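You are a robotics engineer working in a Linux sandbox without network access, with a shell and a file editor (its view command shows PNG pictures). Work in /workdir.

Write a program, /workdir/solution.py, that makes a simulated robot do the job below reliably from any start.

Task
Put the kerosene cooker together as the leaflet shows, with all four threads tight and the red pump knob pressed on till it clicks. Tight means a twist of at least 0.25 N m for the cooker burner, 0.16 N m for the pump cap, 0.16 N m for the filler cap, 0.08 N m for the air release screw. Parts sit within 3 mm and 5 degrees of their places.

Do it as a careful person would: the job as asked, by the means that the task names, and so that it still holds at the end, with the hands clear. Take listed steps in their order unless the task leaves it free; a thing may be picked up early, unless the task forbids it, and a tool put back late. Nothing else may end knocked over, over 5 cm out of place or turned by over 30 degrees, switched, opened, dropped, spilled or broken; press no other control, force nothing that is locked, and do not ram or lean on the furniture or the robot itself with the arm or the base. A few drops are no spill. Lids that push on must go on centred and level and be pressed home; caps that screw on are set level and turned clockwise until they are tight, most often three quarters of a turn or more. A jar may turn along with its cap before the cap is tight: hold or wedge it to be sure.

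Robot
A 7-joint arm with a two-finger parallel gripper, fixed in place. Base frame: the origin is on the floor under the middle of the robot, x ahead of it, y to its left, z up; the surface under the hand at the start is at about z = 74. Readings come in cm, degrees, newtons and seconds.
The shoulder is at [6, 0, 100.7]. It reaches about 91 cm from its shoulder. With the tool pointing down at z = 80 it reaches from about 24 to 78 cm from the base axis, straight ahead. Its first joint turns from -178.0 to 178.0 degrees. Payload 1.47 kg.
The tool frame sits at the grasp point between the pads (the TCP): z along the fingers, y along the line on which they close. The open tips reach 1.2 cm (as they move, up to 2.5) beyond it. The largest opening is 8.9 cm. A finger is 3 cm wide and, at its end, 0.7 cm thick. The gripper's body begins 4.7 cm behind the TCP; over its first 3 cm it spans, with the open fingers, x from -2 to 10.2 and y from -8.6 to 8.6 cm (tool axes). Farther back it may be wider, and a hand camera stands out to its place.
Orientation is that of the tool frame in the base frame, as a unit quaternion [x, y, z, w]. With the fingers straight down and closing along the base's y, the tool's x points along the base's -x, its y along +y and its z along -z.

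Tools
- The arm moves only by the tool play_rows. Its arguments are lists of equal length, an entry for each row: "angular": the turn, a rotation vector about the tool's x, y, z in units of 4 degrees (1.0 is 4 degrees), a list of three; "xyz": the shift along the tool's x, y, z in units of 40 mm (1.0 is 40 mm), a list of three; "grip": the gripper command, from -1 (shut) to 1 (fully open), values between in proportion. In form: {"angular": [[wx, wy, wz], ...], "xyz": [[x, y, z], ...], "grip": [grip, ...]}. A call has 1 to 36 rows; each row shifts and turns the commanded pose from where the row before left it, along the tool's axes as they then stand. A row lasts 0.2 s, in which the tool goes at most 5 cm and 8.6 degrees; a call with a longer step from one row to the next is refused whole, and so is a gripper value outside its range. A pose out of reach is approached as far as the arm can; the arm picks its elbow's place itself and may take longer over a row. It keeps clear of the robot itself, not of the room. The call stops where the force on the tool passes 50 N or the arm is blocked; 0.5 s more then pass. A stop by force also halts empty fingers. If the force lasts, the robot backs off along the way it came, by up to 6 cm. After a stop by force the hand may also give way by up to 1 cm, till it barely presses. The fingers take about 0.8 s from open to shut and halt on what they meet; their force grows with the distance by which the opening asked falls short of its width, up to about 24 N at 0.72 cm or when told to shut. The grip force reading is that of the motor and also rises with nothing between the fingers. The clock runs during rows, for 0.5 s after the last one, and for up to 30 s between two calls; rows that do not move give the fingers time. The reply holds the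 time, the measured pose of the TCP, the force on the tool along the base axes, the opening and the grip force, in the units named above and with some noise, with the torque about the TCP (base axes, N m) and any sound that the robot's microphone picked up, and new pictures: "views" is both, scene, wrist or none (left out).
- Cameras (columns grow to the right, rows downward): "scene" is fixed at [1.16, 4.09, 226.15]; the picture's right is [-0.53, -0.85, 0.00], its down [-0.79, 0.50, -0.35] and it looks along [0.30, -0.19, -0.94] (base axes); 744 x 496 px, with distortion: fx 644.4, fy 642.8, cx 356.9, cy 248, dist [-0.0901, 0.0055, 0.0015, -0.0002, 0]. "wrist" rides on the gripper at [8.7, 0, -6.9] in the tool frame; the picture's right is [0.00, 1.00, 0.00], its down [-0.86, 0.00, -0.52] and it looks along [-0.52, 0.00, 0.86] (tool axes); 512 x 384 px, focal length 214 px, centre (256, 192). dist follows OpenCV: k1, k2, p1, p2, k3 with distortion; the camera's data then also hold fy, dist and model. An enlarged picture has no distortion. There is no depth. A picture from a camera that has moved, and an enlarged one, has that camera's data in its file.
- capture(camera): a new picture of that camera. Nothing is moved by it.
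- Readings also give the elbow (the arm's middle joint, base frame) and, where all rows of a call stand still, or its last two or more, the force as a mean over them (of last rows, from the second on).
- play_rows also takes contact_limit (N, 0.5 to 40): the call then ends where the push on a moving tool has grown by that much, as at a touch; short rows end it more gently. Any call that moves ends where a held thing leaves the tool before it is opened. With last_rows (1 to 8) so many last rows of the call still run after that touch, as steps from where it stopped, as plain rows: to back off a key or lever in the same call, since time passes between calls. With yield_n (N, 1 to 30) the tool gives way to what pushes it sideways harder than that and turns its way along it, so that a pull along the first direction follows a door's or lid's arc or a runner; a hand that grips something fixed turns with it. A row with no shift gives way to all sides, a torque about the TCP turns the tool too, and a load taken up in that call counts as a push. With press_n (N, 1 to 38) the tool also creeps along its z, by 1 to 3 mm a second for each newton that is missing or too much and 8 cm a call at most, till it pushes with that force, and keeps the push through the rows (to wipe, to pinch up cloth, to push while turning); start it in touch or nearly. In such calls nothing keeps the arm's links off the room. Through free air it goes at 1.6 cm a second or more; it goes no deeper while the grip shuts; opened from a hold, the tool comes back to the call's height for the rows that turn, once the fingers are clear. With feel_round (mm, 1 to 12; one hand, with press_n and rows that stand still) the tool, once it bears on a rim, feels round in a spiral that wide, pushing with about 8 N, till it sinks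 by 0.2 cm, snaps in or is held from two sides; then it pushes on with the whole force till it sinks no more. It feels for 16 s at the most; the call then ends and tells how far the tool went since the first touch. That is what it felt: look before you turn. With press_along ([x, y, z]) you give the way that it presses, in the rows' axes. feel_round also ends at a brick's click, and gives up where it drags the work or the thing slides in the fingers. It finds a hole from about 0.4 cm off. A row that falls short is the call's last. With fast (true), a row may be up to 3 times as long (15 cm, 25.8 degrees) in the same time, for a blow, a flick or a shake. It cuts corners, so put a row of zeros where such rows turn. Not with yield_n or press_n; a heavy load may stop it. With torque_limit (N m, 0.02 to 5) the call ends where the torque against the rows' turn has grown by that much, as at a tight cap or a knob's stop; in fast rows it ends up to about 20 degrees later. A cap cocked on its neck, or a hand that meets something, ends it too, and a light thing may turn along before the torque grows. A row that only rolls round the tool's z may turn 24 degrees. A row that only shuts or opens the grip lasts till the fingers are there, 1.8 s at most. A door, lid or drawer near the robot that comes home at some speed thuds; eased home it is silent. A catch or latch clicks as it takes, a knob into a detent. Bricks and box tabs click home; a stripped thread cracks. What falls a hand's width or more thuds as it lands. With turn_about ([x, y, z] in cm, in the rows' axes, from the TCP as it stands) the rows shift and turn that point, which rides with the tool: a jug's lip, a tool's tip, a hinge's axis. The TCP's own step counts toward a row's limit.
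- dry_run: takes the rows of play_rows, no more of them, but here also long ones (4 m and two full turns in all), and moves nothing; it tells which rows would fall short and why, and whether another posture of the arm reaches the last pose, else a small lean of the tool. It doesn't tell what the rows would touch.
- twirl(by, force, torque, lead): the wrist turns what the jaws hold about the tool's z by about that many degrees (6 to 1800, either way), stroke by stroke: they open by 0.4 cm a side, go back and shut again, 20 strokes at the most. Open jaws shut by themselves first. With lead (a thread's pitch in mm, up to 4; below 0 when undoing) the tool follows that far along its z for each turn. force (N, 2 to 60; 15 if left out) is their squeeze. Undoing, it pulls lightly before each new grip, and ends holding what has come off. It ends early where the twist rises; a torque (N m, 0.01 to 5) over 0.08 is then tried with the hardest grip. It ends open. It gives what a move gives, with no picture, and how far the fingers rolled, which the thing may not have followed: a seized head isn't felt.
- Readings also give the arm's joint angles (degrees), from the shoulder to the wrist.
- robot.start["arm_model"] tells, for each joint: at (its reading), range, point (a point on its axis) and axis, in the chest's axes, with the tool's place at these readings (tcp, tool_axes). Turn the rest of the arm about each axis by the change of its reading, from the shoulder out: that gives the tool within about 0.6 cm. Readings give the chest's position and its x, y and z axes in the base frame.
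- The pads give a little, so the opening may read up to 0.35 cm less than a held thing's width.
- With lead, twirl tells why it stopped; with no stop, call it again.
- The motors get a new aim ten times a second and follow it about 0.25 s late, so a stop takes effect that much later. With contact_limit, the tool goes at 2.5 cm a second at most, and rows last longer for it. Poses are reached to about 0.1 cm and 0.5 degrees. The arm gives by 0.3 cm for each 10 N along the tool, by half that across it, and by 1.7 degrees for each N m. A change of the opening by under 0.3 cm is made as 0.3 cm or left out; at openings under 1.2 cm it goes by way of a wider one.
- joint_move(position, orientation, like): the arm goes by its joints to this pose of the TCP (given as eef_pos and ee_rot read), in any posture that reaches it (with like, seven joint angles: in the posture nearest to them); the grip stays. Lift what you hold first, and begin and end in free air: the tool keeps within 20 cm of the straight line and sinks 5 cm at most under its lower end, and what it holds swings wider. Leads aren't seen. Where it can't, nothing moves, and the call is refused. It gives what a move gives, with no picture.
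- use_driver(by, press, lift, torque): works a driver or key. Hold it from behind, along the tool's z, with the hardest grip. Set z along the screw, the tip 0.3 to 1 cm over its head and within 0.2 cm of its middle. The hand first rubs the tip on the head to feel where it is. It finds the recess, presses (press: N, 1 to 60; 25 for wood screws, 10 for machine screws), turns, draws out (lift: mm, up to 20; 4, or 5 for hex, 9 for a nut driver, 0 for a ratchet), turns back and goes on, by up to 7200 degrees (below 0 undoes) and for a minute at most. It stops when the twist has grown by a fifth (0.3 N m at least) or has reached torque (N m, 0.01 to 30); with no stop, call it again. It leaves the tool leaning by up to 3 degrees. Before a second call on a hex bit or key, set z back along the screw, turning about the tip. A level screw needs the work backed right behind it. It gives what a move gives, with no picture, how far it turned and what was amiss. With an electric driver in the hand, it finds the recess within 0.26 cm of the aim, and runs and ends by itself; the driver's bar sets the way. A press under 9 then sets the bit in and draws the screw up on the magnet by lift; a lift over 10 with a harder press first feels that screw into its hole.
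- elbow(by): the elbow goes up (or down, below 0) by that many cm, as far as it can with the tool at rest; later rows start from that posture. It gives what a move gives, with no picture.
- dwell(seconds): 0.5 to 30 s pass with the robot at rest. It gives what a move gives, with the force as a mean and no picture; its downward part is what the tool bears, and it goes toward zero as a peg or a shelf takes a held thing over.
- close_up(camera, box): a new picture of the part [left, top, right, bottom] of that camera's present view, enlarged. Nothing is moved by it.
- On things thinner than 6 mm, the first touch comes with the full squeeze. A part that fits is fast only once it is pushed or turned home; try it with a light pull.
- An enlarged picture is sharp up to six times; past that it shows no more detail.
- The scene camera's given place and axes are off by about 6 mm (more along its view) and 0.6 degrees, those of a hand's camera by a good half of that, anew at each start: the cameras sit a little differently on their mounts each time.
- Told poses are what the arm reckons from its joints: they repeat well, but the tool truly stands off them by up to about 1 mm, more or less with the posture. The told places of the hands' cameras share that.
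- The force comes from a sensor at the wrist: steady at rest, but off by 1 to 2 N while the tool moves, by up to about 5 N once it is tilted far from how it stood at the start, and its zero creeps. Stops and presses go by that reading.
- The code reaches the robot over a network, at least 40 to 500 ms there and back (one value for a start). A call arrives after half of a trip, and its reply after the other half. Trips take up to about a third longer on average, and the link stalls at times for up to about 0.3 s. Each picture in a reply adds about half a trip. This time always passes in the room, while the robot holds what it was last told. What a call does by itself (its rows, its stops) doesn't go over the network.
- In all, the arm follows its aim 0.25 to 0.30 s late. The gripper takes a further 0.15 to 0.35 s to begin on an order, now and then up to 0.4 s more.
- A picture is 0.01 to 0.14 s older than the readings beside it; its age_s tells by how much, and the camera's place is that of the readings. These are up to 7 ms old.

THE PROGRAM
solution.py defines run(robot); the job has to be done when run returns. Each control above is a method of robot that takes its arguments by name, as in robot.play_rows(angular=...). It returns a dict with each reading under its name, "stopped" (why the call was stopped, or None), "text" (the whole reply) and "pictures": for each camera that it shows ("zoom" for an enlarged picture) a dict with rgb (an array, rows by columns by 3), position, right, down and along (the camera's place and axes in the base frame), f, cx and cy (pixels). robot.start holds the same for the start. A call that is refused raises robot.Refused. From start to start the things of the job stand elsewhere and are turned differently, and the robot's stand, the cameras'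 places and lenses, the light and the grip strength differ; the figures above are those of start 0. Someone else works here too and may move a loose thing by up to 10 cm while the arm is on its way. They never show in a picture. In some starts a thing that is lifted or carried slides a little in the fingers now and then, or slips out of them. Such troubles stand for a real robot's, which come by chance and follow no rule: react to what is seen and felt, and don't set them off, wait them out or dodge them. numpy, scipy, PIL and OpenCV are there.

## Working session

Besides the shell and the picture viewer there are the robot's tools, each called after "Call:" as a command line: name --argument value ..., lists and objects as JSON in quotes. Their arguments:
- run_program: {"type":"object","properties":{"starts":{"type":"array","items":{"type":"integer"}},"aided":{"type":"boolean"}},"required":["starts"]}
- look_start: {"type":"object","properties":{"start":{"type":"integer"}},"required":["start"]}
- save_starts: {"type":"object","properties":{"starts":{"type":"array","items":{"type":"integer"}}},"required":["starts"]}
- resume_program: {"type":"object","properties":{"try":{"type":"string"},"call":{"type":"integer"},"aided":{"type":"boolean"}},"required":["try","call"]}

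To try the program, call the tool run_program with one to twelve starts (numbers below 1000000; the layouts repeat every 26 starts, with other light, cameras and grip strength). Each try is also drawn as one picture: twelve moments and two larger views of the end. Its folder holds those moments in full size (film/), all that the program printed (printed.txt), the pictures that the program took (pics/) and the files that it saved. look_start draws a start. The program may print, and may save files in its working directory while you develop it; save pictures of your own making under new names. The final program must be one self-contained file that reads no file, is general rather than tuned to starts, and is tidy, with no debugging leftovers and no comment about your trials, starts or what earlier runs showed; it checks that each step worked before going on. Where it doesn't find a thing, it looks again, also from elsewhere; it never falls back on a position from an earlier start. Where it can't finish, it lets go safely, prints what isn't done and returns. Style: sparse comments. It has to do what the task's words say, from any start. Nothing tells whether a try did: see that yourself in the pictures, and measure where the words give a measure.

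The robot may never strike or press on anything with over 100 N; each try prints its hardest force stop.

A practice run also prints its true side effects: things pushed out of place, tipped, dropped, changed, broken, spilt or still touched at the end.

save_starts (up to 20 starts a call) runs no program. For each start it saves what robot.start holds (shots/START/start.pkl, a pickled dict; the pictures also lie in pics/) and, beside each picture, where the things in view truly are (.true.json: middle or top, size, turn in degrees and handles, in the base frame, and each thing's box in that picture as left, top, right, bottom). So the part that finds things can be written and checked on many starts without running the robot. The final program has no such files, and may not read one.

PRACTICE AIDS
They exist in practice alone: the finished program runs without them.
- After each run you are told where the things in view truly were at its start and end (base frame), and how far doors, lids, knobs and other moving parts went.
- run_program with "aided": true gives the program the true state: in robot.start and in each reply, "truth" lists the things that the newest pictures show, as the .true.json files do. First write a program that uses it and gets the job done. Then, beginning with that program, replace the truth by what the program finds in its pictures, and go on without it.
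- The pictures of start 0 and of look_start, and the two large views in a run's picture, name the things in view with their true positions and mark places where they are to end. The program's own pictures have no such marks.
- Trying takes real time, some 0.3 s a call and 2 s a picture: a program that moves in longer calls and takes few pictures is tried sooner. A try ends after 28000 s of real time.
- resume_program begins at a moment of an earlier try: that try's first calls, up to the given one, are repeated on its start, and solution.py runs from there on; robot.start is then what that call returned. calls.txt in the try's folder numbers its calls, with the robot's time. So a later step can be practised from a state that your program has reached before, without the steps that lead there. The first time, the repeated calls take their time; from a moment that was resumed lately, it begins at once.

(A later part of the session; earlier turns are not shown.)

```bash
cd /workdir && cat src/a_geometry.py src/b_things.py
```

```text
"""Puts the kerosene cooker together in the order of its leaflet. Units: cm, degrees, N."""
import contextlib
import itertools
import re

import cv2
import numpy as np
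from scipy import ndimage
from scipy.optimize import least_squares
from scipy.spatial.transform import Rotation

TABLE = 74.0
UP = np.array([0.0, 0.0, 1.0])


class Trouble(Exception):
    """A step did not work out."""


# ---------------------------------------------------------------- geometry

def turn(axis, degrees):
    c, s = np.cos(np.radians(degrees)), np.sin(np.radians(degrees))
    i, j = {'x': (1, 2), 'y': (2, 0), 'z': (0, 1)}[axis]
    R = np.eye(3)
    R[i, i], R[i, j], R[j, i], R[j, j] = c, -s, s, c
    return R


def pose(position=(0, 0, 0), R=None):
    T = np.eye(4)
    T[:3, 3] = position
    if R is not None:
        T[:3, :3] = R
    return T


def twist(x):
    """The pose of a shift x[:3] and a rotation vector x[3:]."""
    return pose(x[:3], cv2.Rodrigues(np.radians(np.asarray(x[3:6], float)))[0])


def inverse(T):
    return pose(-T[:3, :3].T @ T[:3, 3], T[:3, :3].T)


def apply(T, points):
    return np.asarray(points, float) @ T[:3, :3].T + T[:3, 3]


def raised(T, height):
    return pose(height * UP) @ T


def standing(x, y, yaw=0.0):
    return pose([x, y, TABLE], turn('z', yaw))


def heading(vector):
    return np.degrees(np.arctan2(vector[1], vector[0]))


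def wrap(degrees):
    return (degrees + 180) % 360 - 180


def unit(vector):
    return vector / np.maximum(np.linalg.norm(vector, axis=-1, keepdims=True), 1e-9)


def tilt(T):
    return np.degrees(np.arccos(np.clip(T[2, 2], -1, 1)))


def apart(A, B):
    return np.linalg.norm(A[:2, 3] - B[:2, 3])


def hand_axes(yaw, lean=0.0):
    """Fingers down, the camera's side towards yaw and lifted by lean."""
    return turn('z', yaw) @ turn('x', 180) @ turn('y', lean)


def hand_angles(T):
    yaw = heading(T[:3, 1]) + 90
    z = turn('z', -yaw) @ T[:3, 2]
    return yaw, np.degrees(np.arctan2(z[0], -z[2]))


def circle(radius, z, x=0.0, y=0.0):
    t = np.linspace(0, 2 * np.pi, int(np.clip(30 * radius, 24, 60)), endpoint=False)
    return np.c_[x + radius * np.cos(t), y + radius * np.sin(t), z + 0 * t, -np.sin(t), np.cos(t), 0 * t]


def lines(corners, gap=0.15, closed=False):
    corners = np.array(corners, float)
    samples = []
    for a, b in zip(corners, np.roll(corners, -1, 0) if closed else corners[1:]):
        n = max(1, int(np.linalg.norm(b - a) / gap))
        samples += [np.r_[a + (b - a) * (i + 0.5) / n, unit(b - a)] for i in range(n)]
    return np.array(samples)


def polygon(radius, z, sides, first):
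    return lines([turn('z', first + 360 * i / sides) @ [radius, 0, z] for i in range(sides)], closed=True)


def tube(outer, low, high, inner=-1e3):
    return pose([0, 0, -(low + high) / 2]), 'tube', (inner, outer, (high - low) / 2)


def box(low, high):
    low, high = np.array(low, float), np.array(high, float)
    return pose(-(low + high) / 2), 'box', np.abs(high - low) / 2


class Shape:
    """Sharp edges and round flanks to match with pictures, and solids that hide or obstruct."""

    def __init__(self, edges=(), solids=(), flanks=()):
        self.edges = np.vstack([np.zeros((0, 6)), *edges])
        self.solids = list(solids)
        self.flanks = [f if len(f) == 4 else (np.eye(4), *f) for f in flanks]

    def __add__(self, other):
        return Shape([self.edges, other.edges], self.solids + other.solids, self.flanks + other.flanks)

    def at(self, T):
        edges = np.c_[apply(T, self.edges[:, :3]), self.edges[:, 3:] @ T[:3, :3].T]
        return Shape([edges], [(S @ inverse(T), kind, size) for S, kind, size in self.solids],
                     [(T @ F, *size) for F, *size in self.flanks])

    def distance(self, points):
        nearest = np.full(np.shape(points)[:-1], np.inf)
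        for S, kind, size in self.solids:
            q = apply(S, points)
            if kind == 'box':
                d = np.abs(q) - size
            else:
                r = np.hypot(q[..., 0], q[..., 1])
                d = np.stack([np.maximum(size[0] - r, r - size[1]), np.abs(q[..., 2]) - size[2]], -1)
            nearest = np.minimum(nearest, np.linalg.norm(np.maximum(d, 0), axis=-1) + np.minimum(d.max(-1), 0))
        return nearest

    def hides(self, points, eye, near_eye=False):
        """Whether it stands in the line of sight, close to the points or close to the eye."""
        steps = np.r_[0.12, 0.22, 0.35, np.arange(0.5, 3, 0.18), np.arange(3, 16, 0.45)][None]
        if near_eye:
            steps = np.maximum(steps, np.linalg.norm(eye - points, axis=1)[:, None] - 20 + steps)
        return (self.distance(points[:, None] + unit(eye - points)[:, None] * steps[..., None]) < -0.025).any(1)

    def outline(self, eye):
        """Points and tangents of the edges that face the eye."""
        edges = [self.edges]
        for F, radius, low, high in self.flanks:
            e = apply(inverse(F), eye)
            spread = np.degrees(np.arccos(min(1, radius / np.hypot(e[0], e[1]))))
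            for side in (-spread, spread):
                R = turn('z', heading(e) + side)
                edges.append(lines(apply(F, [R @ [radius, 0, low], R @ [radius, 0, high]]),
                                   max(0.12, (high - low) / 25)))
        edges = np.vstack(edges)
        return edges[~self.hides(edges[:, :3], eye)]


def revolved(circles, tubes, flanks=()):
    return Shape([circle(*c) for c in circles], [tube(*t) for t in tubes], flanks)


def fourfold(shape):
    return sum((shape.at(pose(R=turn('z', a))) for a in (90, 180, 270)), shape)


def finger_tip(opening):
    """How far the tips stand beyond the TCP: they swing on links 5.5 cm long."""
    return np.sqrt(5.5 ** 2 - (opening / 2 - 0.9) ** 2) - 3.0


def gripper(opening):
    tip, y = finger_tip(opening), opening / 2
    solids = [box([-2.2, -5.2, -16], [2.2, 5.2, -4.5])]
    for s in (-1, 1):
        solids += [box([-1.6, s * (y - 0.03), tip - 4], [1.6, s * (y + 1.0), tip + 0.1]),
                   box([-1.7, s * (y + 0.3), tip - 5], [1.7, s * (y + 1.8), tip - 2]),
                   box([-1.7, s * min(y, max(1.2, y - 1)), -9], [1.7, s * (y + 4.4), tip - 4.2])]
    return Shape(solids=solids)


def hand_balls(opening):
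    """Balls (x, y, z, radius) that wrap the hand, in the tool's frame."""
    tip, y = finger_tip(opening), opening / 2
    balls = [(9.5, 0, -8.1, 2.3), (7, 0, -10.8, 1.2), (5, 0, -13, 1.5),
             (0, 0, -17, 4.3), (0, 0, -21, 4.8), (0, 0, -25, 5)]
    balls += [(-4.3, b, z, 1.6) for b in (-1.6, 0, 1.6) for z in (-9.4, -11.5, -13.5)]
    balls += [(0, b, z, r) for b in (-2.9, 0, 2.9) for z, r in ((-6.8, 2.3), (-10, 2.8), (-13.5, 3.4))]
    for s in (-1, 1):
        balls += [(x, s * (y + r), tip - back, r) for x in (-1.15, -0.4, 0.4, 1.15)
                  for back, r in ((0.35, 0.37), (1.1, 0.42), (2, 0.5), (3, 0.6))]
        balls += [(x, s * (y + 0.9), tip - 4.5, 1.2) for x in (-0.6, 0.6)]
        balls += [(0, s * (y + 1.8), tip - 6.3, 1.6), (0, s * (3.6 + 0.8 * y), -7.3, 1.6)]
    return np.array(balls, float)


# ---------------------------------------------------------------- the things, each with its foot at the origin

CUP = revolved([(2.69, 1.4), (2.49, 1.4), (0.54, 0.28)], [(2.69, 0, 1.4, 2.49), (2.69, 0, 0.28, 0.54)],
               [(2.7, 0.2, 1.3)])
BURNER = revolved([(0.6, 5.68), (2.9, 4.3), (2.05, 5.8), (2.26, 5.8)],
                  [(2.3, 4.3, 5.8, 2.0), (2.9, 4.1, 4.3), (0.6, 4.3, 5.68), (1.1, 0, 4.1)])
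INNER_CAP = revolved([(1.0, 2.5), (1.2, 2.3)], [(1.2, 0, 2.3), (1.0, 0, 2.5)], [(1.2, 0.2, 2.2)])
OUTER_CAP = revolved([(1.7, 3.17), (1.9, 2.97)], [(1.9, 0, 2.97), (1.7, 0, 3.17)], [(1.9, 0.2, 2.9)])
WIND_RING = revolved([(2.78, 2.6), (2.38, 2.6)], [(2.78, 0, 2.6, 2.38)], [(2.78, 0.2, 2.5)])
FILLER_CAP = revolved([(1.4, 1.6), (1.6, 1.4)], [(1.6, 0, 1.4), (1.4, 0, 1.6)])
PUMP_CAP = revolved([(0.41, 1.45), (1.56, 1.45)], [(1.56, 0, 1.45, 0.41)])
KNOB = revolved([(1.1, 1.9), (1.3, 1.7), (1.3, 0.05)], [(1.3, 0, 1.7), (1.1, 0, 1.9)], [(1.3, 0.2, 1.6)])
LEG = revolved([(0.2, 14.1), (0.6, 12.8), (0.6, 0.15)], [(0.6, 0, 12.8), (0.4, 12.8, 13.7)],
               [(0.6, 0.5, 12.6), (0.4, 12.9, 13.6)])
SPIGOT = revolved([(0.2, 14.1), (0.6, 12.8)], [(0.6, 0, 12.8), (0.4, 12.8, 13.7)], [(0.4, 12.9, 13.6)])
PLUNGER = revolved([(0.22, 9.8), (0.85, 3.2)], [(0.85, 0, 3.2), (0.34, 3.2, 9.6)], [(0.34, 3.6, 9.5)])

PAN_SUPPORT = fourfold(Shape(
    [circle(0.46, 1.4, 7.5, 7.5), circle(1.08, 1.4, 7.5, 7.5)]
    + [lines([(x, s * 0.6, 1.4), (x, s * 6.2, 1.4)], 0.5) for x in (7.1, 7.9) for s in (-1, 1)]
    + [lines([(7.9, -0.25, 2), (3.4, -0.25, 2), (3.4, 0.25, 2), (7.9, 0.25, 2)], 0.4)],
    [box([7.1, -7.5, 0], [7.9, 7.5, 1.42]), box([3.4, -0.25, 0.6], [7.9, 0.25, 2])]
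) + revolved([], [(1.08, 0, 1.4, 0.46)]).at(pose([7.5, 7.5, 0])))

WING = [(0.82, 1.15), (1.43, 1.64), (1.48, 1.79), (1.48, 2.23), (1.38, 2.48), (1.13, 2.58)]
AIR_SCREW = Shape(
    [circle(0.82, 0), circle(0.42, 0), circle(0.82, 1.1)]
    + [lines([(x, y, z) for x, z in WING] + [(-x, y, z) for x, z in WING[::-1]], 0.1) for y in (-0.25, 0.25)],
    [tube(0.82, 0, 1.1), box([-1.43, -0.25, 1.65], [1.43, 0.25, 2.4]), box([-1.1, -0.25, 1.38], [1.1, 0.25, 2.55]),
     box([-0.8, -0.25, 1], [0.8, 0.25, 2])], [(0.82, 0.05, 1.05)])
SCREW_LYING = pose([0, 0, 0.72], turn('x', 112)) @ pose([0, 0, -1.3])

LEGS = [f'leg {i + 1}' for i in range(4)]
LEG_HOLES = (-8.0, -2.667, 2.667, 8.0)
HOLDER = Shape([lines([(-10.5, -3, 3.6), (10.5, -3, 3.6), (10.5, 3, 3.6), (-10.5, 3, 3.6)], 0.5, True)],
               [box([-10.5, -3, 0], [10.5, 3, 3.6])])
BLOCK = Shape([lines([(-2.8, -2.8, 4), (2.8, -2.8, 4), (2.8, 2.8, 4), (-2.8, 2.8, 4)], 0.3, True), circle(0.95, 4)],
              [box([-2.8, -2.8, 0], [2.8, 2.8, 3.75])])
LEAFLET = Shape([lines([(0, -21, 20), (0, -21, 0.3), (0, 21, 0.3), (0, 21, 20)], 0.8)],
                [box([0, -21, 0], [0.5, 21, 29.7])]).at(pose(R=turn('y', 30))) \
    + Shape(solids=[box([0, -21, 0], [18, 21, 1]), box([7, -21, 0], [16, 21, 12])])

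# The body's origin is under the burner's stud; x runs to the tank, y to the pump's end of it.
SOCKETS = [(-7.5, -7.5), (-7.5, 7.5), (7.5, -7.5), (7.5, 7.5)]
VALVE, FILLER, PUMP = (17.2, -6.63), (17.2, -0.43), (17.2, 5.97)
STUD = Shape([circle(0.39, 6.87), polygon(1.3, 5.2, 6, 30)], [tube(0.45, 5.2, 6.8), tube(1.12, 0, 5.2)])
SOCKET = revolved([(1.05, 5.13), (0.82, 5.13)], [(1.05, 0, 5.13)])
VALVE_STUD = revolved([(0.2, 12.2)], [(0.25, 11, 12.15), (0.65, 10, 11)], [(0.25, 11.3, 12.1)])
FILLER_NECK = revolved([(1.0, 12.1)], [(1.0, 10, 12.1)])
PUMP_NECK = revolved([(1.2, 12.2), (1.04, 12.2)], [(1.2, 10, 12.2, 1.04)])
FRAME = Shape(solids=[tube(5.1, -9.7, 9.7)]).at(pose([17.2, 0, 5.5], turn('x', 90))) \
    + fourfold(Shape(solids=[box([7.2, -7.5, 0], [7.8, 7.5, 2.6])])) \
    + Shape(solids=[box([0, -0.4, 2.5], [13, 0.4, 4]), box([-0.9, -7.5, 0], [0.9, 7.5, 1]),
                    box([7.5, -8, 0], [22, 8, 1])])
FITTINGS = [(STUD, (0, 0, 6)), (VALVE_STUD, (*VALVE, 12)), (FILLER_NECK, (*FILLER, 12)), (PUMP_NECK, (*PUMP, 12))] \
    + [(SOCKET, (*s, 5)) for s in SOCKETS]
BODY = sum((shape.at(pose([x, y, 0])) for shape, (x, y, _) in FITTINGS), FRAME)
```

```bash
cd /workdir && cat src/c_pictures.py src/d_survey.py
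```

```text
# ---------------------------------------------------------------- pictures

CLEAR = 0.38  # the share of a shape's edges that a picture has to bear out


class Picture:
    """A pinhole picture. mount corrects the told camera; hand is what of the robot may be in the way."""

    def __init__(self, data, mount=np.zeros(6), hand=Shape()):
        self.rgb, self.f = data['rgb'], data['f']
        self.centre = np.array([data['cx'], data['cy']]) - 0.5
        if 'dist' in data:
            K = np.array([[self.f, 0, self.centre[0]], [0, data['fy'], self.centre[1]], [0, 0, 1]])
            square = K.copy()
            square[1, 1] = self.f
            self.rgb = cv2.undistort(self.rgb, K, np.array(data['dist'], float), None, square)
        axes = np.array([data['right'], data['down'], data['along']]).T
        self.told = pose(data['position'], Rotation.from_matrix(axes).as_matrix())
        self.camera = self.told @ twist(mount)
        self.hand = hand
        self.tone = np.sqrt(self.rgb.astype(np.float32) + 4)
        self.fields = {}

    @property
    def eye(self):
        return self.camera[:3, 3]

    def project(self, points):
        q = (points - self.eye) @ self.camera[:3, :3]
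        return self.f * q[..., :2] / np.maximum(q[..., 2:], 0.1) + self.centre

    def scale(self, point):
        """Pixels to a centimetre at that point."""
        return self.f / np.linalg.norm(point - self.eye)

    def frames(self, points, margin=3):
        uv = self.project(points)
        return ((uv >= margin) & (uv <= np.array(self.rgb.shape[1::-1]) - 1 - margin)).all(-1)

    def outline(self, shape, T, others=Shape()):
        """The shape's edge samples, in its own frame, that this picture shows."""
        edges = shape.outline(apply(inverse(T), self.eye))
        edges = edges[self.frames(apply(T, edges[:, :3]))]
        points = apply(T, edges[:, :3])
        return edges[~(self.hand.hides(points, self.eye, True) | others.hides(points, self.eye))]

    def normals(self, points, tangents):
        t = unit(self.project(points + 0.01 * tangents) - self.project(points))
        return np.stack([t[..., 1], -t[..., 0]], -1)

    def field(self, shrink):
        """Edge directions as doubled angles, of length near 1 on any clear edge."""
        if shrink not in self.fields:
            small = cv2.resize(self.tone, None, fx=1 / shrink, fy=1 / shrink, interpolation=cv2.INTER_AREA)
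            small = cv2.GaussianBlur(small, (0, 0), 0.9 if shrink == 1 else 0.6)
            gx, gy = cv2.Sobel(small, -1, 1, 0) / 8, cv2.Sobel(small, -1, 0, 1) / 8
            power = (gx * gx + gy * gy).sum(2)
            power += max(0.1 ** 2, 3 * np.percentile(power, 40)) + 0.15 * cv2.dilate(power, np.ones((3, 3)))
            self.fields[shrink] = np.dstack([(gx * gx - gy * gy).sum(2) / power, 2 * (gx * gy).sum(2) / power])
        return self.fields[shrink]

    def agreement(self, points, tangents, shifts, grain):
        """For each shift of the samples, the sum of how well they run along edges."""
        shrink = int(2 ** np.clip(np.round(np.log2(grain * self.scale(points.mean(0)))), 0, 4))
        n = self.normals(points, tangents)
        wanted = np.c_[n[:, 0] ** 2 - n[:, 1] ** 2, 2 * n[:, 0] * n[:, 1]].astype(np.float32)
        R = self.camera[:3, :3]
        q = ((points - self.eye) @ R).astype(np.float32) + (shifts @ R).astype(np.float32)[:, None]
        uv = q[..., :2] * (np.float32(self.f / shrink) / q[..., 2:])
        uv += ((self.centre + 0.5) / shrink - 0.5).astype(np.float32)
        return np.einsum('mnk,nk->m', cv2.remap(self.field(shrink), uv, None, cv2.INTER_LINEAR), wanted)

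    def edges_near(self, points, tangents, reach):
        """The strongest edge across each sample: its pixel, the normal there, and a weight."""
        scale = self.scale(points.mean(0))
        reach = max(1.5, reach * scale)
        uv, n = self.project(points), self.normals(points, tangents)
        offsets = np.arange(-reach - 1.5, reach + 1.6, 0.5)
        across = (uv[:, None] + offsets[:, None] * n[:, None]).astype(np.float32)
        smooth = cv2.GaussianBlur(self.tone, (0, 0), max(0.8, 0.012 * scale))
        profile = cv2.remap(smooth, across, None, cv2.INTER_LINEAR, borderMode=cv2.BORDER_REPLICATE)
        slope = np.linalg.norm(profile[:, 2:] - profile[:, :-2], axis=2)
        a, b, c, offsets = slope[:, :-2], slope[:, 1:-1], slope[:, 2:], offsets[2:-2]
        peaks = np.where((b > a) & (b >= c), b * np.exp(-(offsets / reach) ** 2), 0)
        best = np.arange(len(uv)), peaks.argmax(1)
        found = offsets[best[1]] + 0.25 * (a[best] - c[best]) / np.minimum(a[best] - 2 * b[best] + c[best], -1e-6)
        return uv + found[:, None] * n, n / scale, np.clip(peaks[best] / 0.25 - 0.2, 0, 1)


class Match:
    """Fits a shape to pictures. It may shift and turn by span, along and about the axes of pivot; each cm and
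    degree of that takes cost off its score."""

    def __init__(self, pictures, shape, T, span, pivot=None, others=Shape(), cost=np.zeros(6)):
        self.pictures, self.shape, self.others, self.cost = pictures, shape, others, np.array(cost)
        self.pivot = pose(T[:3, 3]) if pivot is None else pivot
        self.rest = inverse(self.pivot) @ T
        self.span = np.array(span, float)
        self.x = np.zeros(6)
        self.score = 0.0

    def placed(self, x):
        return self.pivot @ twist(x) @ self.rest

    @property
    def pose(self):
        return self.placed(self.x)

    @property
    def count(self):
        return sum(len(edges) for _, edges in self.sights(self.x))

    def sights(self, x):
        sights = [(p, p.outline(self.shape, self.placed(x), self.others)) for p in self.pictures]
        return [(p, edges) for p, edges in sights if len(edges) >= 8]

    def rate(self, sights, x, shifts, grain):
        T = self.placed(x)
        total = np.zeros(len(shifts))
        for p, edges in sights:
            total += p.agreement(apply(T, edges[:, :3]), edges[:, 3:] @ T[:3, :3].T,
                                 shifts @ self.pivot[:3, :3].T, grain)
        price = np.abs(x[:3] + shifts) @ self.cost[:3] + np.abs(x[3:]) @ self.cost[3:]
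        return total / max(20, sum(len(edges) for _, edges in sights)) - price

    def search(self, grain=0.04, fine=0.03):
        """Coarse to fine over the whole span, following up the few best places."""
        lever = np.sqrt((apply(self.rest, self.shape.edges[:, :3]) ** 2).sum(1).mean())
        steps = np.r_[1, 1, 1, np.full(3, np.degrees(1 / lever))]
        while np.prod(2 * np.ceil(self.span / steps / grain) + 1) > 40000:
            grain *= 1.2
        starts, counts = [self.x], np.ceil(self.span / steps / grain)
        while True:
            axes = [np.arange(-n, n + 1) * s * grain for n, s in zip(counts, steps)]
            shifts = np.array(list(itertools.product(*axes[:3])))
            found = []
            for start in starts:
                sights, seen_at = self.sights(start), start
                for angles in itertools.product(*axes[3:]):
                    x = start + np.r_[0, 0, 0, angles]
                    if np.abs(x - seen_at).max() > 20:
                        sights, seen_at = self.sights(x), x
                    scores = np.concatenate([self.rate(sights, x, part, grain)
                                             for part in np.array_split(shifts, 1 + len(shifts) // 4000)])
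                    found += [(scores[i], x + np.r_[shifts[i], 0, 0, 0]) for i in np.argsort(-scores)[:40]]
            found.sort(key=lambda f: -f[0])
            starts = []
            for _, x in found[:400]:
                if len(starts) < 6 and all(np.abs((x - s) / steps).max() > 2.1 * grain for s in starts):
                    starts.append(x)
            if grain <= fine:
                self.score, self.x = found[0]
                return self
            grain, counts = grain / 2, np.where(self.span > 0, [2, 2, 2, 1, 1, 1], 0)

    def refine(self, mount=None, reaches=(0.08, 0.05, 0.035)):
        """Least squares on the edges; with mount, the camera's seat is fitted too and returned."""
        free = self.span > 0
        count = free.sum()

        def spread(v):
            x = self.x.copy()
            x[free] = v[:count]
            if mount is not None:
                for p in self.pictures:
                    p.camera = p.told @ twist(v[count:])
            return x

        v = np.r_[self.x[free], [] if mount is None else mount]
        loose = np.r_[self.span[free], [] if mount is None else np.ones(6)]
        for reach in reaches:
            T = self.pose
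            pairs = [(p, e[:, :3], *p.edges_near(apply(T, e[:, :3]), e[:, 3:] @ T[:3, :3].T, reach))
                     for p, e in self.sights(self.x)]

            def misfit(v):
                T = self.placed(spread(v))
                return np.concatenate([((p.project(apply(T, e)) - uv) * n).sum(1) * w for p, e, uv, n, w in pairs]
                                      + [0.02 * v / loose])

            v = least_squares(misfit, v, loss='cauchy', f_scale=0.4 * reach, x_scale=loose, max_nfev=15).x
            self.x = spread(v)
        self.score = self.rate(self.sights(self.x), self.x, np.zeros((1, 3)), 0.03)[0]
        return self if mount is None else v[count:]


def locate(pictures, shape, T, span, **options):
    return Match(pictures, shape, T, span, **options).search().refine()


def calibrate(pictures, body):
    """The hand camera's true seat and the body's pose, from close-ups of the body's fittings."""
    pairs = []
    for p, (shape, spot) in pictures:
        match = Match([p], shape, body @ pose([spot[0], spot[1], 0]), [2.2, 2.2, 0, 0, 0, 0]).search()
        if match.score > 0.4:
            pairs.append((p, spot, p.project(apply(match.pose, [0, 0, spot[2]]))))

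    def misfit(v):
        T = body @ twist([v[0], v[1], 0, 0, 0, v[2]])
        errors = []
        for p, spot, uv in pairs:
            p.camera = p.told @ twist(v[3:])
            errors += list((p.project(apply(T, spot)) - uv) / p.scale(apply(T, spot)))
        return np.r_[errors, 0.05 * v[3:]]

    v = least_squares(misfit, np.zeros(9), loss='soft_l1', f_scale=0.1).x
    v = least_squares(misfit, v, loss='cauchy', f_scale=0.05).x
    good = np.hypot(*misfit(v)[:-6].reshape(-1, 2).T) < 0.2
    if good.sum() < 8:
        raise Trouble('the fittings of the body were not made out')
    match = Match([p for (p, _, _), ok in zip(pairs, good) if ok], BODY, body @ twist([v[0], v[1], 0, 0, 0, v[2]]),
                  [1, 1, 0, 0, 0, 3])
    mount = match.refine(v[3:], (0.12, 0.08, 0.05, 0.035))
    return mount, match.pose



# ---------------------------------------------------------------- finding things on the table

CELL = 0.4
CELLS = np.dstack(np.meshgrid(np.arange(-50, 115, CELL), np.arange(-110, 110, CELL), indexing='ij'))


class Looks:
    """How a thing shows from above: a patch of colour at some height, about the point centre."""

    def __init__(self, shape, colour, height, patch, size, symmetry=1, centre=(0, 0), rest=np.eye(4), spin=0):
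        self.shape, self.colour, self.height, self.patch, self.size = shape, colour, height, patch, size
        self.symmetry, self.step = symmetry, min(15, 60 / size)
        self.inland = 3 if colour == 'paper' else -size / 2
        self.offset = pose([-centre[0], -centre[1], 0]) @ rest
        self.span = [1 + size / 10, 1 + size / 10, 0, 0, 0, 1.5 * self.step if symmetry > 1 else spin]


def slab(x, y):
    return Shape(solids=[box([-x, -y, -1], [x, y, 1])]), np.hypot(x, y)


def lying(radius, middle):
    """The pose of a round thing that lies along x with its middle over the origin."""
    return pose([-middle, 0, radius], turn('y', 90))


def disc(radius):
    return Shape(solids=[tube(radius, -1, 1)]), radius


LOOKS = {
    'body': [Looks(BODY, 'green', 6, *slab(5.2, 9.9), 360, (17.2, 0))],
    'leaflet': [Looks(LEAFLET, 'paper', 0, *slab(3, 21.5), 360, (3, 0))],
    'holder': [Looks(HOLDER, 'wood', 3.3, *slab(10.5, 3), 180)],
    'block': [Looks(BLOCK, 'wood', 3.7, *slab(2.8, 2.8), 90)],
    **{leg: [Looks(LEG, 'steel', 0.6, *slab(7, 0.6), 360, rest=lying(0.6, 7))] for leg in LEGS},
    'plunger': [Looks(PLUNGER, 'steel', 0.5, *slab(4.9, 0.55), 360, rest=lying(0.85, 4.9))],
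    'pan support': [Looks(PAN_SUPPORT, 'steel', 1, PAN_SUPPORT.at(pose([0, 0, -1])), 12, 90)],
    'knob': [Looks(KNOB, 'red', 1.5, *disc(1.3))],
    'burner': [Looks(BURNER, 'brass', 4.5, *disc(2.8))],
    'spirit cup': [Looks(CUP, 'brass', 1, *disc(2.7))],
    'pump cap': [Looks(PUMP_CAP, 'brass', 1.2, *disc(1.6))],
    'air screw': [Looks(AIR_SCREW, 'brass', 0.8, *disc(1.2), rest=SCREW_LYING, spin=180),
                  Looks(AIR_SCREW, 'brass', 1.3, *disc(1.0), spin=90)],
    'wind ring': [Looks(WIND_RING, 'steel', 1.8, *disc(2.8))],
    'outer cap': [Looks(OUTER_CAP, 'steel', 2.5, *disc(1.9))],
    'filler cap': [Looks(FILLER_CAP, 'steel', 1.2, *disc(1.6))],
    'inner cap': [Looks(INNER_CAP, 'steel', 2, *disc(1.2))],
}
ALIKE = [['body'], ['leaflet'], ['holder'], ['block'], ['pan support'], ['knob'], LEGS, ['plunger'],
         ['burner', 'spirit cup', 'pump cap', 'air screw'], ['wind ring', 'outer cap', 'filler cap', 'inner cap']]


class Survey:
    """Overview pictures, sorted by colour and laid flat on the table."""

    def __init__(self, table=None):
        self.views, self.table = [], table

    def add(self, picture):
        r, g, b = np.moveaxis(np.log(cv2.GaussianBlur(picture.rgb.astype(np.float32), (0, 0), 1.3) + 3), 2, 0)
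        tint = np.dstack([r - g, g - b, (r + g) / 2])
        if self.table is None:
            self.table = self.warmest_plain(tint[::4, ::4].reshape(-1, 3))
        red, yellow, light = np.moveaxis(tint - self.table, 2, 0)
        masks = {'bare': (np.abs(red) < 0.08) & (np.abs(yellow) < 0.08) & (light > -0.7),
                 'green': red < -0.35, 'red': (red > 0.3) & (yellow < -0.1), 'brass': (yellow > 0.3) & (red > -0.2),
                 'wood': (red > 0.13) & (red < 0.65) & (np.abs(yellow - 0.15) < 0.25),
                 'paper': (np.abs(red) < 0.2) & (yellow < -0.08) & (light > -0.45)}
        masks['steel'] = ~masks['bare'] & (np.abs(red) < 0.3) & (yellow < 0.15) & ((yellow < -0.06) | (light < -0.6))
        u, v = np.meshgrid(np.arange(8, r.shape[1], 16), np.arange(8, r.shape[0], 16))
        rays = unit(np.dstack([u - picture.centre[0], v - picture.centre[1], picture.f + 0 * u]))
        hidden = picture.hand.hides(apply(picture.camera, 20 * rays.reshape(-1, 3)), picture.eye).reshape(u.shape)
        masks['any'] = cv2.resize(np.uint8(~hidden), r.shape[::-1], interpolation=cv2.INTER_NEAREST) > 0
        self.views.append((picture, {name: np.uint8(255) * (mask & masks['any']) for name, mask in masks.items()}))

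    @staticmethod
    def warmest_plain(tints):
        warmth = tints[:, 0] + tints[:, 1]
        level = np.percentile(warmth, 91)
        for _ in range(5):
            tint = np.median(tints[np.abs(warmth - level) < 0.07], 0)
            level = tint[0] + tint[1]
        return tint

    def share(self, colour, height=0.0, points=CELLS):
        """For points at that height, the share of the views in which they have the colour."""
        points = np.dstack([points, np.full(points.shape[:2], TABLE + height)])
        count, seen = np.zeros((2, *points.shape[:2]), np.float32)
        for picture, masks in self.views:
            uv = picture.project(points).astype(np.float32)
            count += cv2.remap(masks[colour], uv, None, cv2.INTER_LINEAR)
            seen += cv2.remap(masks['any'], uv, None, cv2.INTER_LINEAR)
        return count / np.maximum(seen, 255)

    def table_top(self):
        """For each cell, how far it lies within the table's edge."""
        labels, _ = ndimage.label(ndimage.binary_opening(self.share('bare') > 0.6, iterations=3))
        top = np.zeros(labels.shape, np.uint8)
        if labels.any():
            wide = np.flatnonzero(np.bincount(labels.ravel())[1:] > 150 / CELL ** 2) + 1
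            corners = np.argwhere(np.isin(labels, wide) if len(wide) else labels)[:, ::-1]
            cv2.fillConvexPoly(top, cv2.convexHull(np.int32(corners)), 1)
        return CELL * (ndimage.distance_transform_edt(top) - ndimage.distance_transform_edt(1 - top))

    def candidates(self, looks, free, count):
        """The likeliest poses of a patch of that colour and outline with bare table round it."""
        inside, around = self.share(looks.colour, looks.height), self.share('bare', looks.height)
        span = np.arange(-int(looks.size / CELL) - 6, int(looks.size / CELL) + 7) * CELL
        offsets = np.dstack([*np.meshgrid(span, span, indexing='ij'), np.zeros((len(span),) * 2)])
        found = []
        for yaw in np.arange(0, looks.symmetry, looks.step):
            gap = looks.patch.distance(offsets @ turn('z', yaw))
            core, band = np.float32(gap < 0.05), np.float32((gap > 0.7) & (gap < 2))
            fill = cv2.filter2D(inside, -1, core / core.sum())
            fit = fill * (1 + cv2.filter2D(around - inside, -1, band / band.sum())) * free
            peaks = np.argwhere((fit == cv2.dilate(fit, np.ones((9, 9)))) & (fit > 0.25))
            found += [(fit[i, j], standing(*CELLS[i, j], yaw)) for i, j in peaks]
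        best = []
        for fit, T in sorted(found, key=lambda f: -f[0]):
            if len(best) < count and all(apart(T, B) > 2.5 or T[:3, 0] @ B[:3, 0] < 0.9 for _, B in best):
                best.append((fit, T))
        return best

    def find(self, loads, others):
        """Poses of the named things, each with the shape that it carries, away from the others: the best fits
        first, and no two at one place."""
        coarse = np.dstack([CELLS[::2, ::2], np.full(CELLS[::2, ::2].shape[:2], TABLE + 0.5)])
        free = cv2.resize(np.float32(others.distance(coarse) > 0.6), CELLS.shape[1::-1])
        fits, inland = [], self.table_top()
        for name, load in loads.items():
            for looks in LOOKS[name]:
                shape = looks.shape + load
                for fit, T in self.candidates(looks, free * (inland > looks.inland), 4 + len(loads)):
                    near = sorted([p for p, _ in self.views if p.frames(T[:3, 3])], key=lambda p: apart(p.camera, T))
                    match = Match(near[:3], shape, T @ looks.offset, looks.span, T, others).search(0.14, 0.04)
                    if match.score > 0.27 and match.count > 0.25 * len(looks.shape.edges):
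                        fits.append((match.score + 0.1 * fit, name, match.pose))
        found = {}
        for _, name, T in sorted(fits, key=lambda f: -f[0]):
            if name not in found and all(apart(T, other) > 2.3 for other in found.values()):
                found[name] = T
        return found
```

```bash
cd /workdir && cat tmp/devlib.py tmp/sub.py tmp/fake.py tmp/audit.py tmp/inhand.py tmp/L; ls runs | tail -20; ls shots/0
```

```text
# ======== dev only
import pickle, os, time, traceback
LOG=open('log.txt','w'); COUNT=[0]; NCALL=[0]
def fmt(x): return np.round(x,2).tolist() if isinstance(x,np.ndarray) else round(float(x),2) if isinstance(x,(float,np.floating)) else x
def log(*a): print(*[fmt(x) for x in a],file=LOG,flush=True)
class Counted:
    def __init__(s,r): s.r=r; s.start=r.start; s.Refused=r.Refused
    def __getattr__(s,n):
        def f(**k):
            NCALL[0]+=1
            return getattr(s.r,n)(**k)
        return f
_init=Arm.__init__
def init(self,robot): _init(self,Counted(robot))
Arm.__init__=init
_call=Arm.call
SKIP=('clock','eef_pos','ee_rot','wrist_force','moment','opening','finger_force','joint angles','elbow','chest position','chest axes',"joints allow a turn about the tool's z of",'mean force')
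def call(self,name,**k):
    r=_call(self,name,**k)
    extra=[l[:46] if l.startswith('stopped in row') and 'as much as was asked' in l else l for l in r['text'].split('\n') if l.split(':')[0] not in SKIP]
    log('    .',NCALL[0],f"{r['clock']}s",name.replace('play_',''),len(k.get('xyz',[])) or '',{a:b for a,b in k.items() if a not in('xyz','angular','grip','position','orientation','like','seconds','press_along')} or '',r['eef_pos'],'F',r.get('mean force',r['wrist_force']),'M',r['moment'],'o',r['opening'],r['finger_force'],['q']+[round(x) for x in r['joint angles']] if len(k.get('xyz',[]))>8 and len(k)==3 or name in('joint_move','elbow') else '',extra or '')
    return r
Arm.call=call
_locate=locate
def locate(pictures,shape,T,span,pivot=None,others=Shape(),**k):
    m=_locate(pictures,shape,T,span,pivot=pivot,others=others,**k); COUNT[0]+=1
    name=[k for k,v in {**SHAPES,**{a:b[0] for a,b in MARKS.items()},'spigot':SPIGOT}.items() if v is shape] or ['?']
    log('  fit',COUNT[0],name[0],'score',m.score,'n',m.count,'x',m.x[m.span>0],'at',m.pose[:3,3])
    for j,p in enumerate(pictures[:4]):
        im=p.rgb[:,:,::-1].copy()
        for u in p.project(apply(m.pose,p.outline(shape,m.pose,others)[:,:3])): cv2.circle(im,tuple(np.round(u).astype(int)),1,(255,255,0),-1)
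        cv2.imwrite(f'f{COUNT[0]:03d}_{j}_{name[0].replace(" ","")}.jpg',im)
    pickle.dump(([(cv2.imencode('.png',p.rgb)[1],p.f,p.centre,p.told,p.camera,p.hand.solids) for p in pictures],name[0],T,span,pivot,others.solids,m.pose),open(f'f{COUNT[0]:03d}.pkl','wb'))
    return m
def save(job,tag):
    a={k:v for k,v in job.arm.__dict__.items() if k not in('robot','state')}; j={k:v for k,v in job.__dict__.items() if k!='arm'}
    j['load']=j['load'] and (j['load'][0].name,j['load'][1]); a['lens']=dict(a['lens'])
    pickle.dump((a,j,NCALL[0]),open(f's{NCALL[0]:04d}.pkl','wb')); log('## saved',tag,NCALL[0])
def restore(robot,path):
    a,j,NCALL[0]=pickle.load(open(path,'rb')); arm=Arm.__new__(Arm); arm.__dict__.update(a); arm.robot=Counted(robot); arm.state=robot.start
    job=Job(arm); job.__dict__.update(j); job.load=job.load and (PART[job.load[0]],job.load[1]); return job
def logged(cls,name,show=lambda a,r:''):
    f=getattr(cls,name)
    def g(self,*a,**k):
        t=time.process_time(); r=f(self,*a,**k); log('--',name,*[getattr(x,'name',x) for x in a if isinstance(x,(Part,str,list))],show(self,r),f'{time.process_time()-t:.1f}cpu'); return r
    setattr(cls,name,g)
logged(Scene,'plan',lambda s,r:fmt(np.round(s.arm.polar(r))))
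logged(Scene,'calibrate',lambda s,r:(fmt(s.arm.mount),fmt(s.where['body'][:2,3]),fmt(heading(s.where['body'][:3,0]))))
_note0=Scene.note
def note0(self,survey,names):
    t=time.process_time(); r=_note0(self,survey,names)
    log('-- note',NCALL[0],'missing',r,{k:fmt(np.round(self.where[k][:2,3],1))+[round(heading(self.where[k][:3,0])),round(tilt(self.where[k]))] for k in names if k not in r},f'{time.process_time()-t:.0f}cpu'); return r
Scene.note=note0

logged(Job,'viewpoint',lambda s,r:fmt(np.round(s.arm.polar(r),1)))
_note=Scene.note
def note(self,survey,names):
    w=dict(self.where); c=dict(self.carrier); r=_note(self,survey,names)
    pickle.dump(([(cv2.imencode('.jpg',p.rgb,[cv2.IMWRITE_JPEG_QUALITY,98])[1],p.f,p.centre,p.told,p.camera,p.hand.solids) for p,_ in survey.views],survey.table,names,w,c,dict(self.where)),open(f'n{NCALL[0]:04d}_{len(names)}.pkl','wb')); return r
Scene.note=note
_do=Job.do
def do(self,part):
    log('==',part.name); _do(self,part); save(self,'done '+part.name)
Job.do=do
_prep=Job.prepare
def prep(self): _prep(self); save(self,'prepared')
Job.prepare=prep
_rec=Job.recover
def rec(self,trouble): log('!! TROUBLE' if trouble else '== END',trouble); save(self,'trouble'); _rec(self,trouble)
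Job.recover=rec
_run=run
def run(robot):
    try: _run(robot)
    except Exception: log(traceback.format_exc()); print(traceback.format_exc()[-300:])
    log('cpu',time.process_time())
def sub(f,a,b):
    s=open(f).read(); assert s.count(a)==1,(f,a,s.count(a)); open(f,'w').write(s.replace(a,b))
def cut(f,a,b,new):
    s=open(f).read(); assert s.count(a)==1,(f,a,s.count(a)); i=s.index(a); j=s.index(b,i+1); open(f,'w').write(s[:i]+new+s[j:])
GEO,B,C,D,A,F,G,H=[f'/workdir/src/{n}.py' for n in 'a_geometry b_things c_pictures d_survey e_arm f_parts g_scene h_job'.split()]
L='/workdir/tmp/devlib.py'
exec(open('/workdir/tmp/off.py').read())
class Fake:
    Refused=KeyError
def fake(path):
    a,j,n=pickle.load(open(path,'rb')); arm=Arm.__new__(Arm); arm.__dict__.update(a); arm.robot=Fake()
    arm.state=pickle.load(open('/workdir/shots/0/start.pkl','rb'))
    job=Job(arm); job.__dict__.update(j); job.load=job.load and (PART[job.load[0]],job.load[1]); return job
def survey_of(f):
    pics,tint,names,w,c,after=pickle.load(open(f,'rb')); S=Survey()
    for b,fo,ce,told,cam,h in pics: S.add(mkpic(cv2.imdecode(b,1),fo,ce,told,Shape(solids=h),cam))
    return S,names,w,c,after
"""forces, contacts, thread totals"""
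import re,sys,ast
for f in sys.argv[1:]:
    part=None; out=[]; th={}
    for l in open(f+'/log.txt'):
        if l.startswith('== '): part=l[3:].strip()
        m=re.match(r'    \. (\d+) ([\d.]+)s (\w+) (\d*) ?(\{.*?\})? ?(\[.*?\]) F (\[.*?\]) M (\[.*?\]) o ([-\d.]+)',l)
        if m:
            F=ast.literal_eval(m[7]); M=ast.literal_eval(m[8]); n=sum(x*x for x in F)**.5
            opt=m[5] or ''
            if 'torque_limit' in opt:
                s=re.search(r'stopped in row (\d+)',l); th.setdefault(part,[0,0,0])[0]+=15*int(s[1] if s else m[4])
            if part in th and abs(M[2])>abs(th[part][1]): th[part][1]=M[2]; th[part][2]=ast.literal_eval(m[6])[2]
            if n>9 and 'press_n' not in opt and not(part=='knob'): out.append(f'{part}#{m[1]}:{n:.0f}N')
            if 'out of reach' in l and m[3]!='elbow': out.append(f'{part}#{m[1]}:short')
            if 'feel_round' in l: out.append(f'{part}#{m[1]}:feel')
            h=re.search(r"heard: [^']*",l)
            if h: out.append(f'{part}#{m[1]}:{h[0]}')
        if l.startswith('!!'): out.append('!!'+l[11:].strip()[:28])
    print(f[5:],th); print('    ',' '.join(out[:24]))
import re,sys,ast
for f in sys.argv[1:]:
    L=[l for l in open(f+'/log.txt') if l.startswith('  fit')]
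    P=[re.match(r'  fit (\d+) (.*) score ([-\d.]+) n (\d+) x (\[.*?\]) at',l).groups() for l in L]
    for a,b,c in zip(P,P[1:],P[2:]):
        xa,xb,xc=[ast.literal_eval(p[4]) for p in (a,b,c)]
        if len(xa)==1 and len(xb)==3 and len(xc)==4:
            if abs(xb[1])>.12 or abs(xb[2])>1.5 or float(c[2])>float(a[2])+.08 or float(a[2])<.45: print(f[-3:],a[0],a[1],a[2],xa,'|',b[2],xb,'|',c[2],xc)
#!/bin/sh
grep -v "^    \. .* dwell\|^    \. .* rows [0-9]*  \[\|joint_move" $1/log.txt | cut -c1-${2:-230}
011_start45
011_start47
011_start50
012_start4
013_start4
014_start4
015_start4
016_start4
017_start4
018_start53
018_start59
018_start72
019_start104
019_start105
019_start106
019_start107
019_start108
019_start109
019_start110
019_start111
pics
start.pkl
```

```bash
cd /workdir && grep -n -A14 "torque_limit.*stopped" runs/019_start108/log.txt | cut -c1-200 | head -70; cat tmp/off.py; cat tmp/refit.py | head -40
```

```text
112:    . 151 243.7s rows 17 {'torque_limit': 0.3525} [48.5, 5.0, 86.12] F [-0.5, -0.1, -0.1] M [0.08, -0.21, -0.48] o 4.56 27.1  ['stopped in row 3: the torque grew by the amount asked; the commanded
113-    . 152 244.9s rows 3  [48.5, 5.0, 86.12] F [1.7, 0.3, -1.5] M [-0.01, 0.15, 0.35] o 4.56 26.9  
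114-    . 153 246.5s rows 1  [48.5, 5.0, 86.13] F [-0.05, -0.11, -0.11] M [-0.02, 0.01, -0.01] o 5.81 0.1  
115-    . 154 247.7s rows 3  [48.45, 5.0, 92.1] F [-0.2, -0.1, 0.0] M [-0.01, -0.02, -0.01] o 5.81 0.1  
116-    . 155 248.8s dwell   [48.48, 5.0, 92.08] F [-0.07, -0.16, -0.05] M [0.02, -0.03, -0.01] o 5.81 0.0  
117-  fit 14 burner score 0.64 n 186 x [-0.05, 0.01] at [48.47, 5.02, 79.5]
118-## saved done burner 156
119-== inner cap
120--- plan inner cap [52.0, 40.0, 78.0, -7.0, -0.0] 0.1cpu
121-    . 157 250.9s rows 1  [48.48, 5.0, 92.09] F [-0.09, -0.13, -0.05] M [0.01, 0.0, -0.01] o 4.01 0.0  
122-    . 158 254.9s rows 16  [30.29, 31.32, 84.91] F [0.1, 0.0, 0.0] M [-0.03, 0.0, 0.0] o 4.01 0.1 ['q', 17, -4, 35, 142, 3, 41, 5] 
123-    . 159 255.8s elbow  {'by': 20} [30.31, 31.32, 84.94] F [-0.2, -0.1, 0.0] M [-0.02, -0.04, -0.01] o 4.01 0.1 ['q', 17, -4, 35, 142, 3, 41, 5] ['out of reach, approached as far as the arm can: r
124-    . 160 256.9s dwell   [30.31, 31.32, 84.94] F [-0.13, -0.01, 0.06] M [-0.02, -0.01, -0.01] o 4.01 0.0  
125-  fit 15 inner cap score 0.71 n 98 x [0.0, 0.02] at [30.19, 31.27, 74.0]
126-    . 162 258.4s rows 2  [30.17, 31.29, 80.01] F [-0.3, -0.2, 0.1] M [0.0, -0.04, -0.01] o 4.01 0.1  
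--
473:    . 455 759.9s rows 12 {'torque_limit': 0.14} [43.34, -12.55, 89.53] F [1.4, 2.1, 0.4] M [-0.04, -0.04, 0.13] o 0.51 26.2  ['stopped in row 2: the torque grew by the amount asked; the commanded 
474-    . 456 761.0s rows 3  [43.33, -12.55, 89.53] F [1.4, 2.2, 0.1] M [0.0, -0.07, 0.3] o 0.51 26.6  
475-    . 457 762.5s rows 1  [43.28, -12.63, 89.53] F [0.14, 0.48, 0.13] M [-0.01, -0.06, -0.01] o 4.22 0.1  
476-    . 458 763.7s rows 3  [43.32, -12.67, 95.5] F [-0.1, 0.1, 0.2] M [-0.03, -0.05, -0.02] o 4.22 0.0  
477-    . 459 764.8s dwell   [43.3, -12.67, 95.52] F [-0.28, 0.01, 0.19] M [0.0, -0.07, -0.02] o 4.22 0.1  
478-  fit 87 air screw score 0.62 n 142 x [-0.02, 0.01, 0.34] at [43.31, -12.63, 85.2]
479-## saved done air screw 460
480-== filler cap
481--- plan filler cap [-59.0, 65.0, 77.0, -1.0, -0.0] 0.1cpu
482-    . 461 766.8s rows 1  [43.3, -12.67, 95.52] F [-0.25, 0.01, 0.19] M [-0.02, -0.05, -0.02] o 4.79 0.1  
483-    . 462 772.3s rows 24  [40.07, -55.82, 83.72] F [0.2, -0.5, -0.1] M [0.06, -0.02, -0.02] o 4.79 0.0 ['q', -37, 49, -34, 74, 28, 65, -13] 
484-    . 463 773.7s elbow  {'by': 20} [40.1, -55.81, 83.71] F [-0.4, -0.1, 0.1] M [0.01, -0.06, -0.02] o 4.79 0.1 ['q', -55, 44, -5, 75, 4, 61, -1] ['out of reach, approached as far as the arm can: r
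485-    . 464 774.7s dwell   [40.07, -55.83, 83.72] F [-0.27, -0.01, 0.29] M [-0.02, -0.07, -0.02] o 4.79 0.0  
486-  fit 88 filler cap score 0.57 n 90 x [0.04, -0.01] at [40.04, -55.83, 74.0]
487-    . 466 776.2s rows 2  [40.08, -55.83, 79.13] F [-0.3, -0.1, 0.4] M [-0.01, -0.07, -0.02] o 4.79 0.1  
--
525:    . 501 848.3s rows 16 {'torque_limit': 0.24000000000000002} [49.47, -12.15, 88.05] F [-0.6, 0.3, 0.3] M [-0.06, -0.07, -0.09] o 3.16 27.6  ['stopped in row 10: the torque grew by the amount ask
526-    . 502 849.5s rows 3  [49.47, -12.15, 88.05] F [-0.5, -0.4, 0.2] M [-0.02, -0.06, 0.28] o 3.16 27.9  
527-    . 503 850.7s rows 1  [49.47, -12.15, 88.05] F [-0.36, -0.15, 0.21] M [-0.01, -0.07, -0.02] o 4.35 0.0  
528-    . 504 851.9s rows 3  [49.41, -12.16, 94.05] F [-0.3, -0.1, 0.1] M [0.0, -0.08, -0.01] o 4.35 0.1  
529-    . 505 853.0s dwell   [49.43, -12.16, 94.02] F [-0.15, -0.09, 0.19] M [0.0, -0.05, -0.01] o 4.35 0.1  
530-  fit 94 filler cap score 0.64 n 90 x [-0.03, 0.01] at [49.46, -12.15, 85.1]
531-## saved done filler cap 506
532-== plunger
533--- plan plunger [-37.0, 42.0, 85.0, 3.0, 0.0] 0.1cpu
534-    . 507 854.9s rows 1  [49.43, -12.16, 94.12] F [-0.12, -0.08, 0.18] M [-0.01, -0.05, -0.02] o 2.28 0.1  
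535-    . 508 857.3s rows 9  [39.72, -25.59, 91.75] F [-0.3, -0.1, 0.3] M [-0.01, -0.06, -0.01] o 2.28 0.1 ['q', -22, -6, -14, 132, -2, 54, -2] 
536-    . 509 858.4s dwell   [39.7, -25.56, 91.7] F [-0.23, -0.06, 0.33] M [0.0, -0.04, -0.01] o 2.28 0.0  
537-  fit 95 plunger score 0.62 n 96 x [0.03, 0.05] at [39.75, -25.55, 74.6]
538-    . 511 859.9s rows 2  [39.79, -25.58, 87.91] F [-0.2, -0.1, 0.5] M [-0.02, -0.05, -0.01] o 2.28 0.0  
539-    . 512 861.0s dwell   [39.78, -25.58, 87.91] F [-0.16, -0.17, 0.42] M [0.04, -0.03, -0.01] o 2.28 0.1  
--
613:    . 577 981.2s rows 17 {'torque_limit': 0.24000000000000002} [55.9, -11.66, 88.15] F [1.0, 0.3, 0.0] M [0.02, -0.07, -0.28] o 3.13 27.5  ['stopped in row 10: the torque grew by the amount asked;
614-    . 578 982.4s rows 3  [55.89, -11.66, 88.15] F [0.0, -0.3, 0.2] M [-0.03, -0.04, 0.26] o 3.13 28.6  
615-    . 579 983.6s rows 1  [55.89, -11.66, 88.15] F [-0.15, -0.11, 0.24] M [-0.01, -0.06, -0.03] o 4.45 0.0  
616-    . 580 984.8s rows 3  [55.81, -11.63, 94.18] F [-0.4, 0.0, 0.3] M [-0.01, -0.08, -0.02] o 4.45 0.1  
617-    . 581 985.9s dwell   [55.82, -11.63, 94.16] F [-0.17, -0.03, 0.37] M [0.01, -0.05, -0.02] o 4.45 0.0  
618-  fit 109 pump cap score 0.72 n 59 x [-0.03, 0.02] at [55.81, -11.61, 85.2]
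619-## saved done pump cap 582
620-== knob
621--- plan knob [-59.0, 51.0, 77.0, -1.0, -0.0] 0.1cpu
622-    . 583 987.7s rows 1  [55.82, -11.63, 94.16] F [-0.18, -0.06, 0.38] M [-0.01, -0.06, -0.02] o 4.15 0.1  
623-    . 584 992.3s rows 20  [32.64, -43.73, 83.89] F [0.0, -0.2, 0.7] M [0.0, -0.03, -0.01] o 4.15 0.0 ['q', -34, 19, -26, 117, 12, 46, -7] 
624-    . 585 993.3s elbow  {'by': 20} [32.64, -43.72, 83.86] F [-0.2, 0.0, 0.5] M [-0.02, -0.04, -0.01] o 4.15 0.1 ['q', -34, 19, -26, 117, 12, 46, -7] ['out of reach, approached as far as the arm ca
625-    . 586 994.5s dwell   [32.64, -43.72, 83.86] F [-0.21, -0.1, 0.35] M [-0.03, -0.04, -0.01] o 4.15 0.0  
626-  fit 110 knob score 0.79 n 114 x [0.05, 0.03] at [32.48, -43.54, 74.0]
627-    . 588 996.0s rows 2  [32.44, -43.5, 79.43] F [-0.3, 0.0, 0.4] M [-0.02, -0.07, -0.02] o 4.15 0.0  
import pickle,time,glob,sys,os
os.chdir('/workdir')
exec(''.join(open(f).read() for f in sorted(glob.glob('src/[a-z]_*.py'))))
sys.path.insert(0,'tmp'); from vis import sheet
TRUE = {'spirit cup':'spirit cup','cooker burner':'burner','inner burner cap':'inner cap','outer burner cap':'outer cap','wind ring':'wind ring','pan support':'pan support','air release screw':'air screw','filler cap':'filler cap','pump plunger':'plunger','pump cap':'pump cap','pump knob':'knob','kerosene cooker body':'body'}
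def true_where(truth):
    w={}; n=0
    for t in truth:
        T=standing(*t['centre'][:2],t['yaw']); name=TRUE.get(t['name'])
        if t['name']=='cooker leg': n+=1; w[f'leg {n}']=raised(T,.6)
        elif t['name']=='leaflet': w['leaflet']=T@pose(R=turn('z',90))@pose([-7.4,0,0])
        elif name=='body': w[name]=T@pose([-6.78,.14,0])
        elif name=='plunger': w[name]=raised(T,.6); w['block']=T
        elif name=='air screw': w[name]=T@SCREW_LYING
        elif name: w[name]=T
    if n==4:
        L=[w[f'leg {i}'] for i in (1,2,3,4)]; w['holder']=pose(np.r_[np.mean([l[:2,3] for l in L],0),TABLE],L[0][:3,:3])
    return w
def mkpic(rgb,f,centre,told,hand,camera=None):
    p=Picture(dict(rgb=rgb,f=f,cx=centre[0]+.5,cy=centre[1]+.5,position=told[:3,3],right=told[:3,0],down=told[:3,1],along=told[:3,2]),hand=hand)
    if camera is not None: p.camera=camera
    return p
def draw(im,p,shape,T,others=Shape(),c=(255,255,0)):
    for u in p.project(apply(T,p.outline(shape,T,others)[:,:3])): cv2.circle(im,tuple(np.round(u).astype(int)),1,c,-1)
    return im
exec(open('/workdir/tmp/off.py').read())
ALL={**SHAPES,**{a:b[0] for a,b in MARKS.items()},'spigot':SPIGOT}
def load(f):
    pics,name,T,span,pivot,others,res=pickle.load(open(f,'rb'))
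    P=[mkpic(cv2.imdecode(b,1),fo,c,told,Shape(solids=h),cam) for b,fo,c,told,cam,h in pics]
    return P,name,T,span,pivot,Shape(solids=others),res
if __name__=='__main__':
  for f in sys.argv[1:]:
    P,name,T,span,pivot,others,res=load(f); t=time.time()
    m=locate(P,ALL[name],T,span,pivot=pivot,others=others)
    print(f[5:],name,round(m.score,2),np.round(m.x[m.span>0],2),'moved',np.round(m.pose[:3,3]-res[:3,3],2),round(time.time()-t,2))
```

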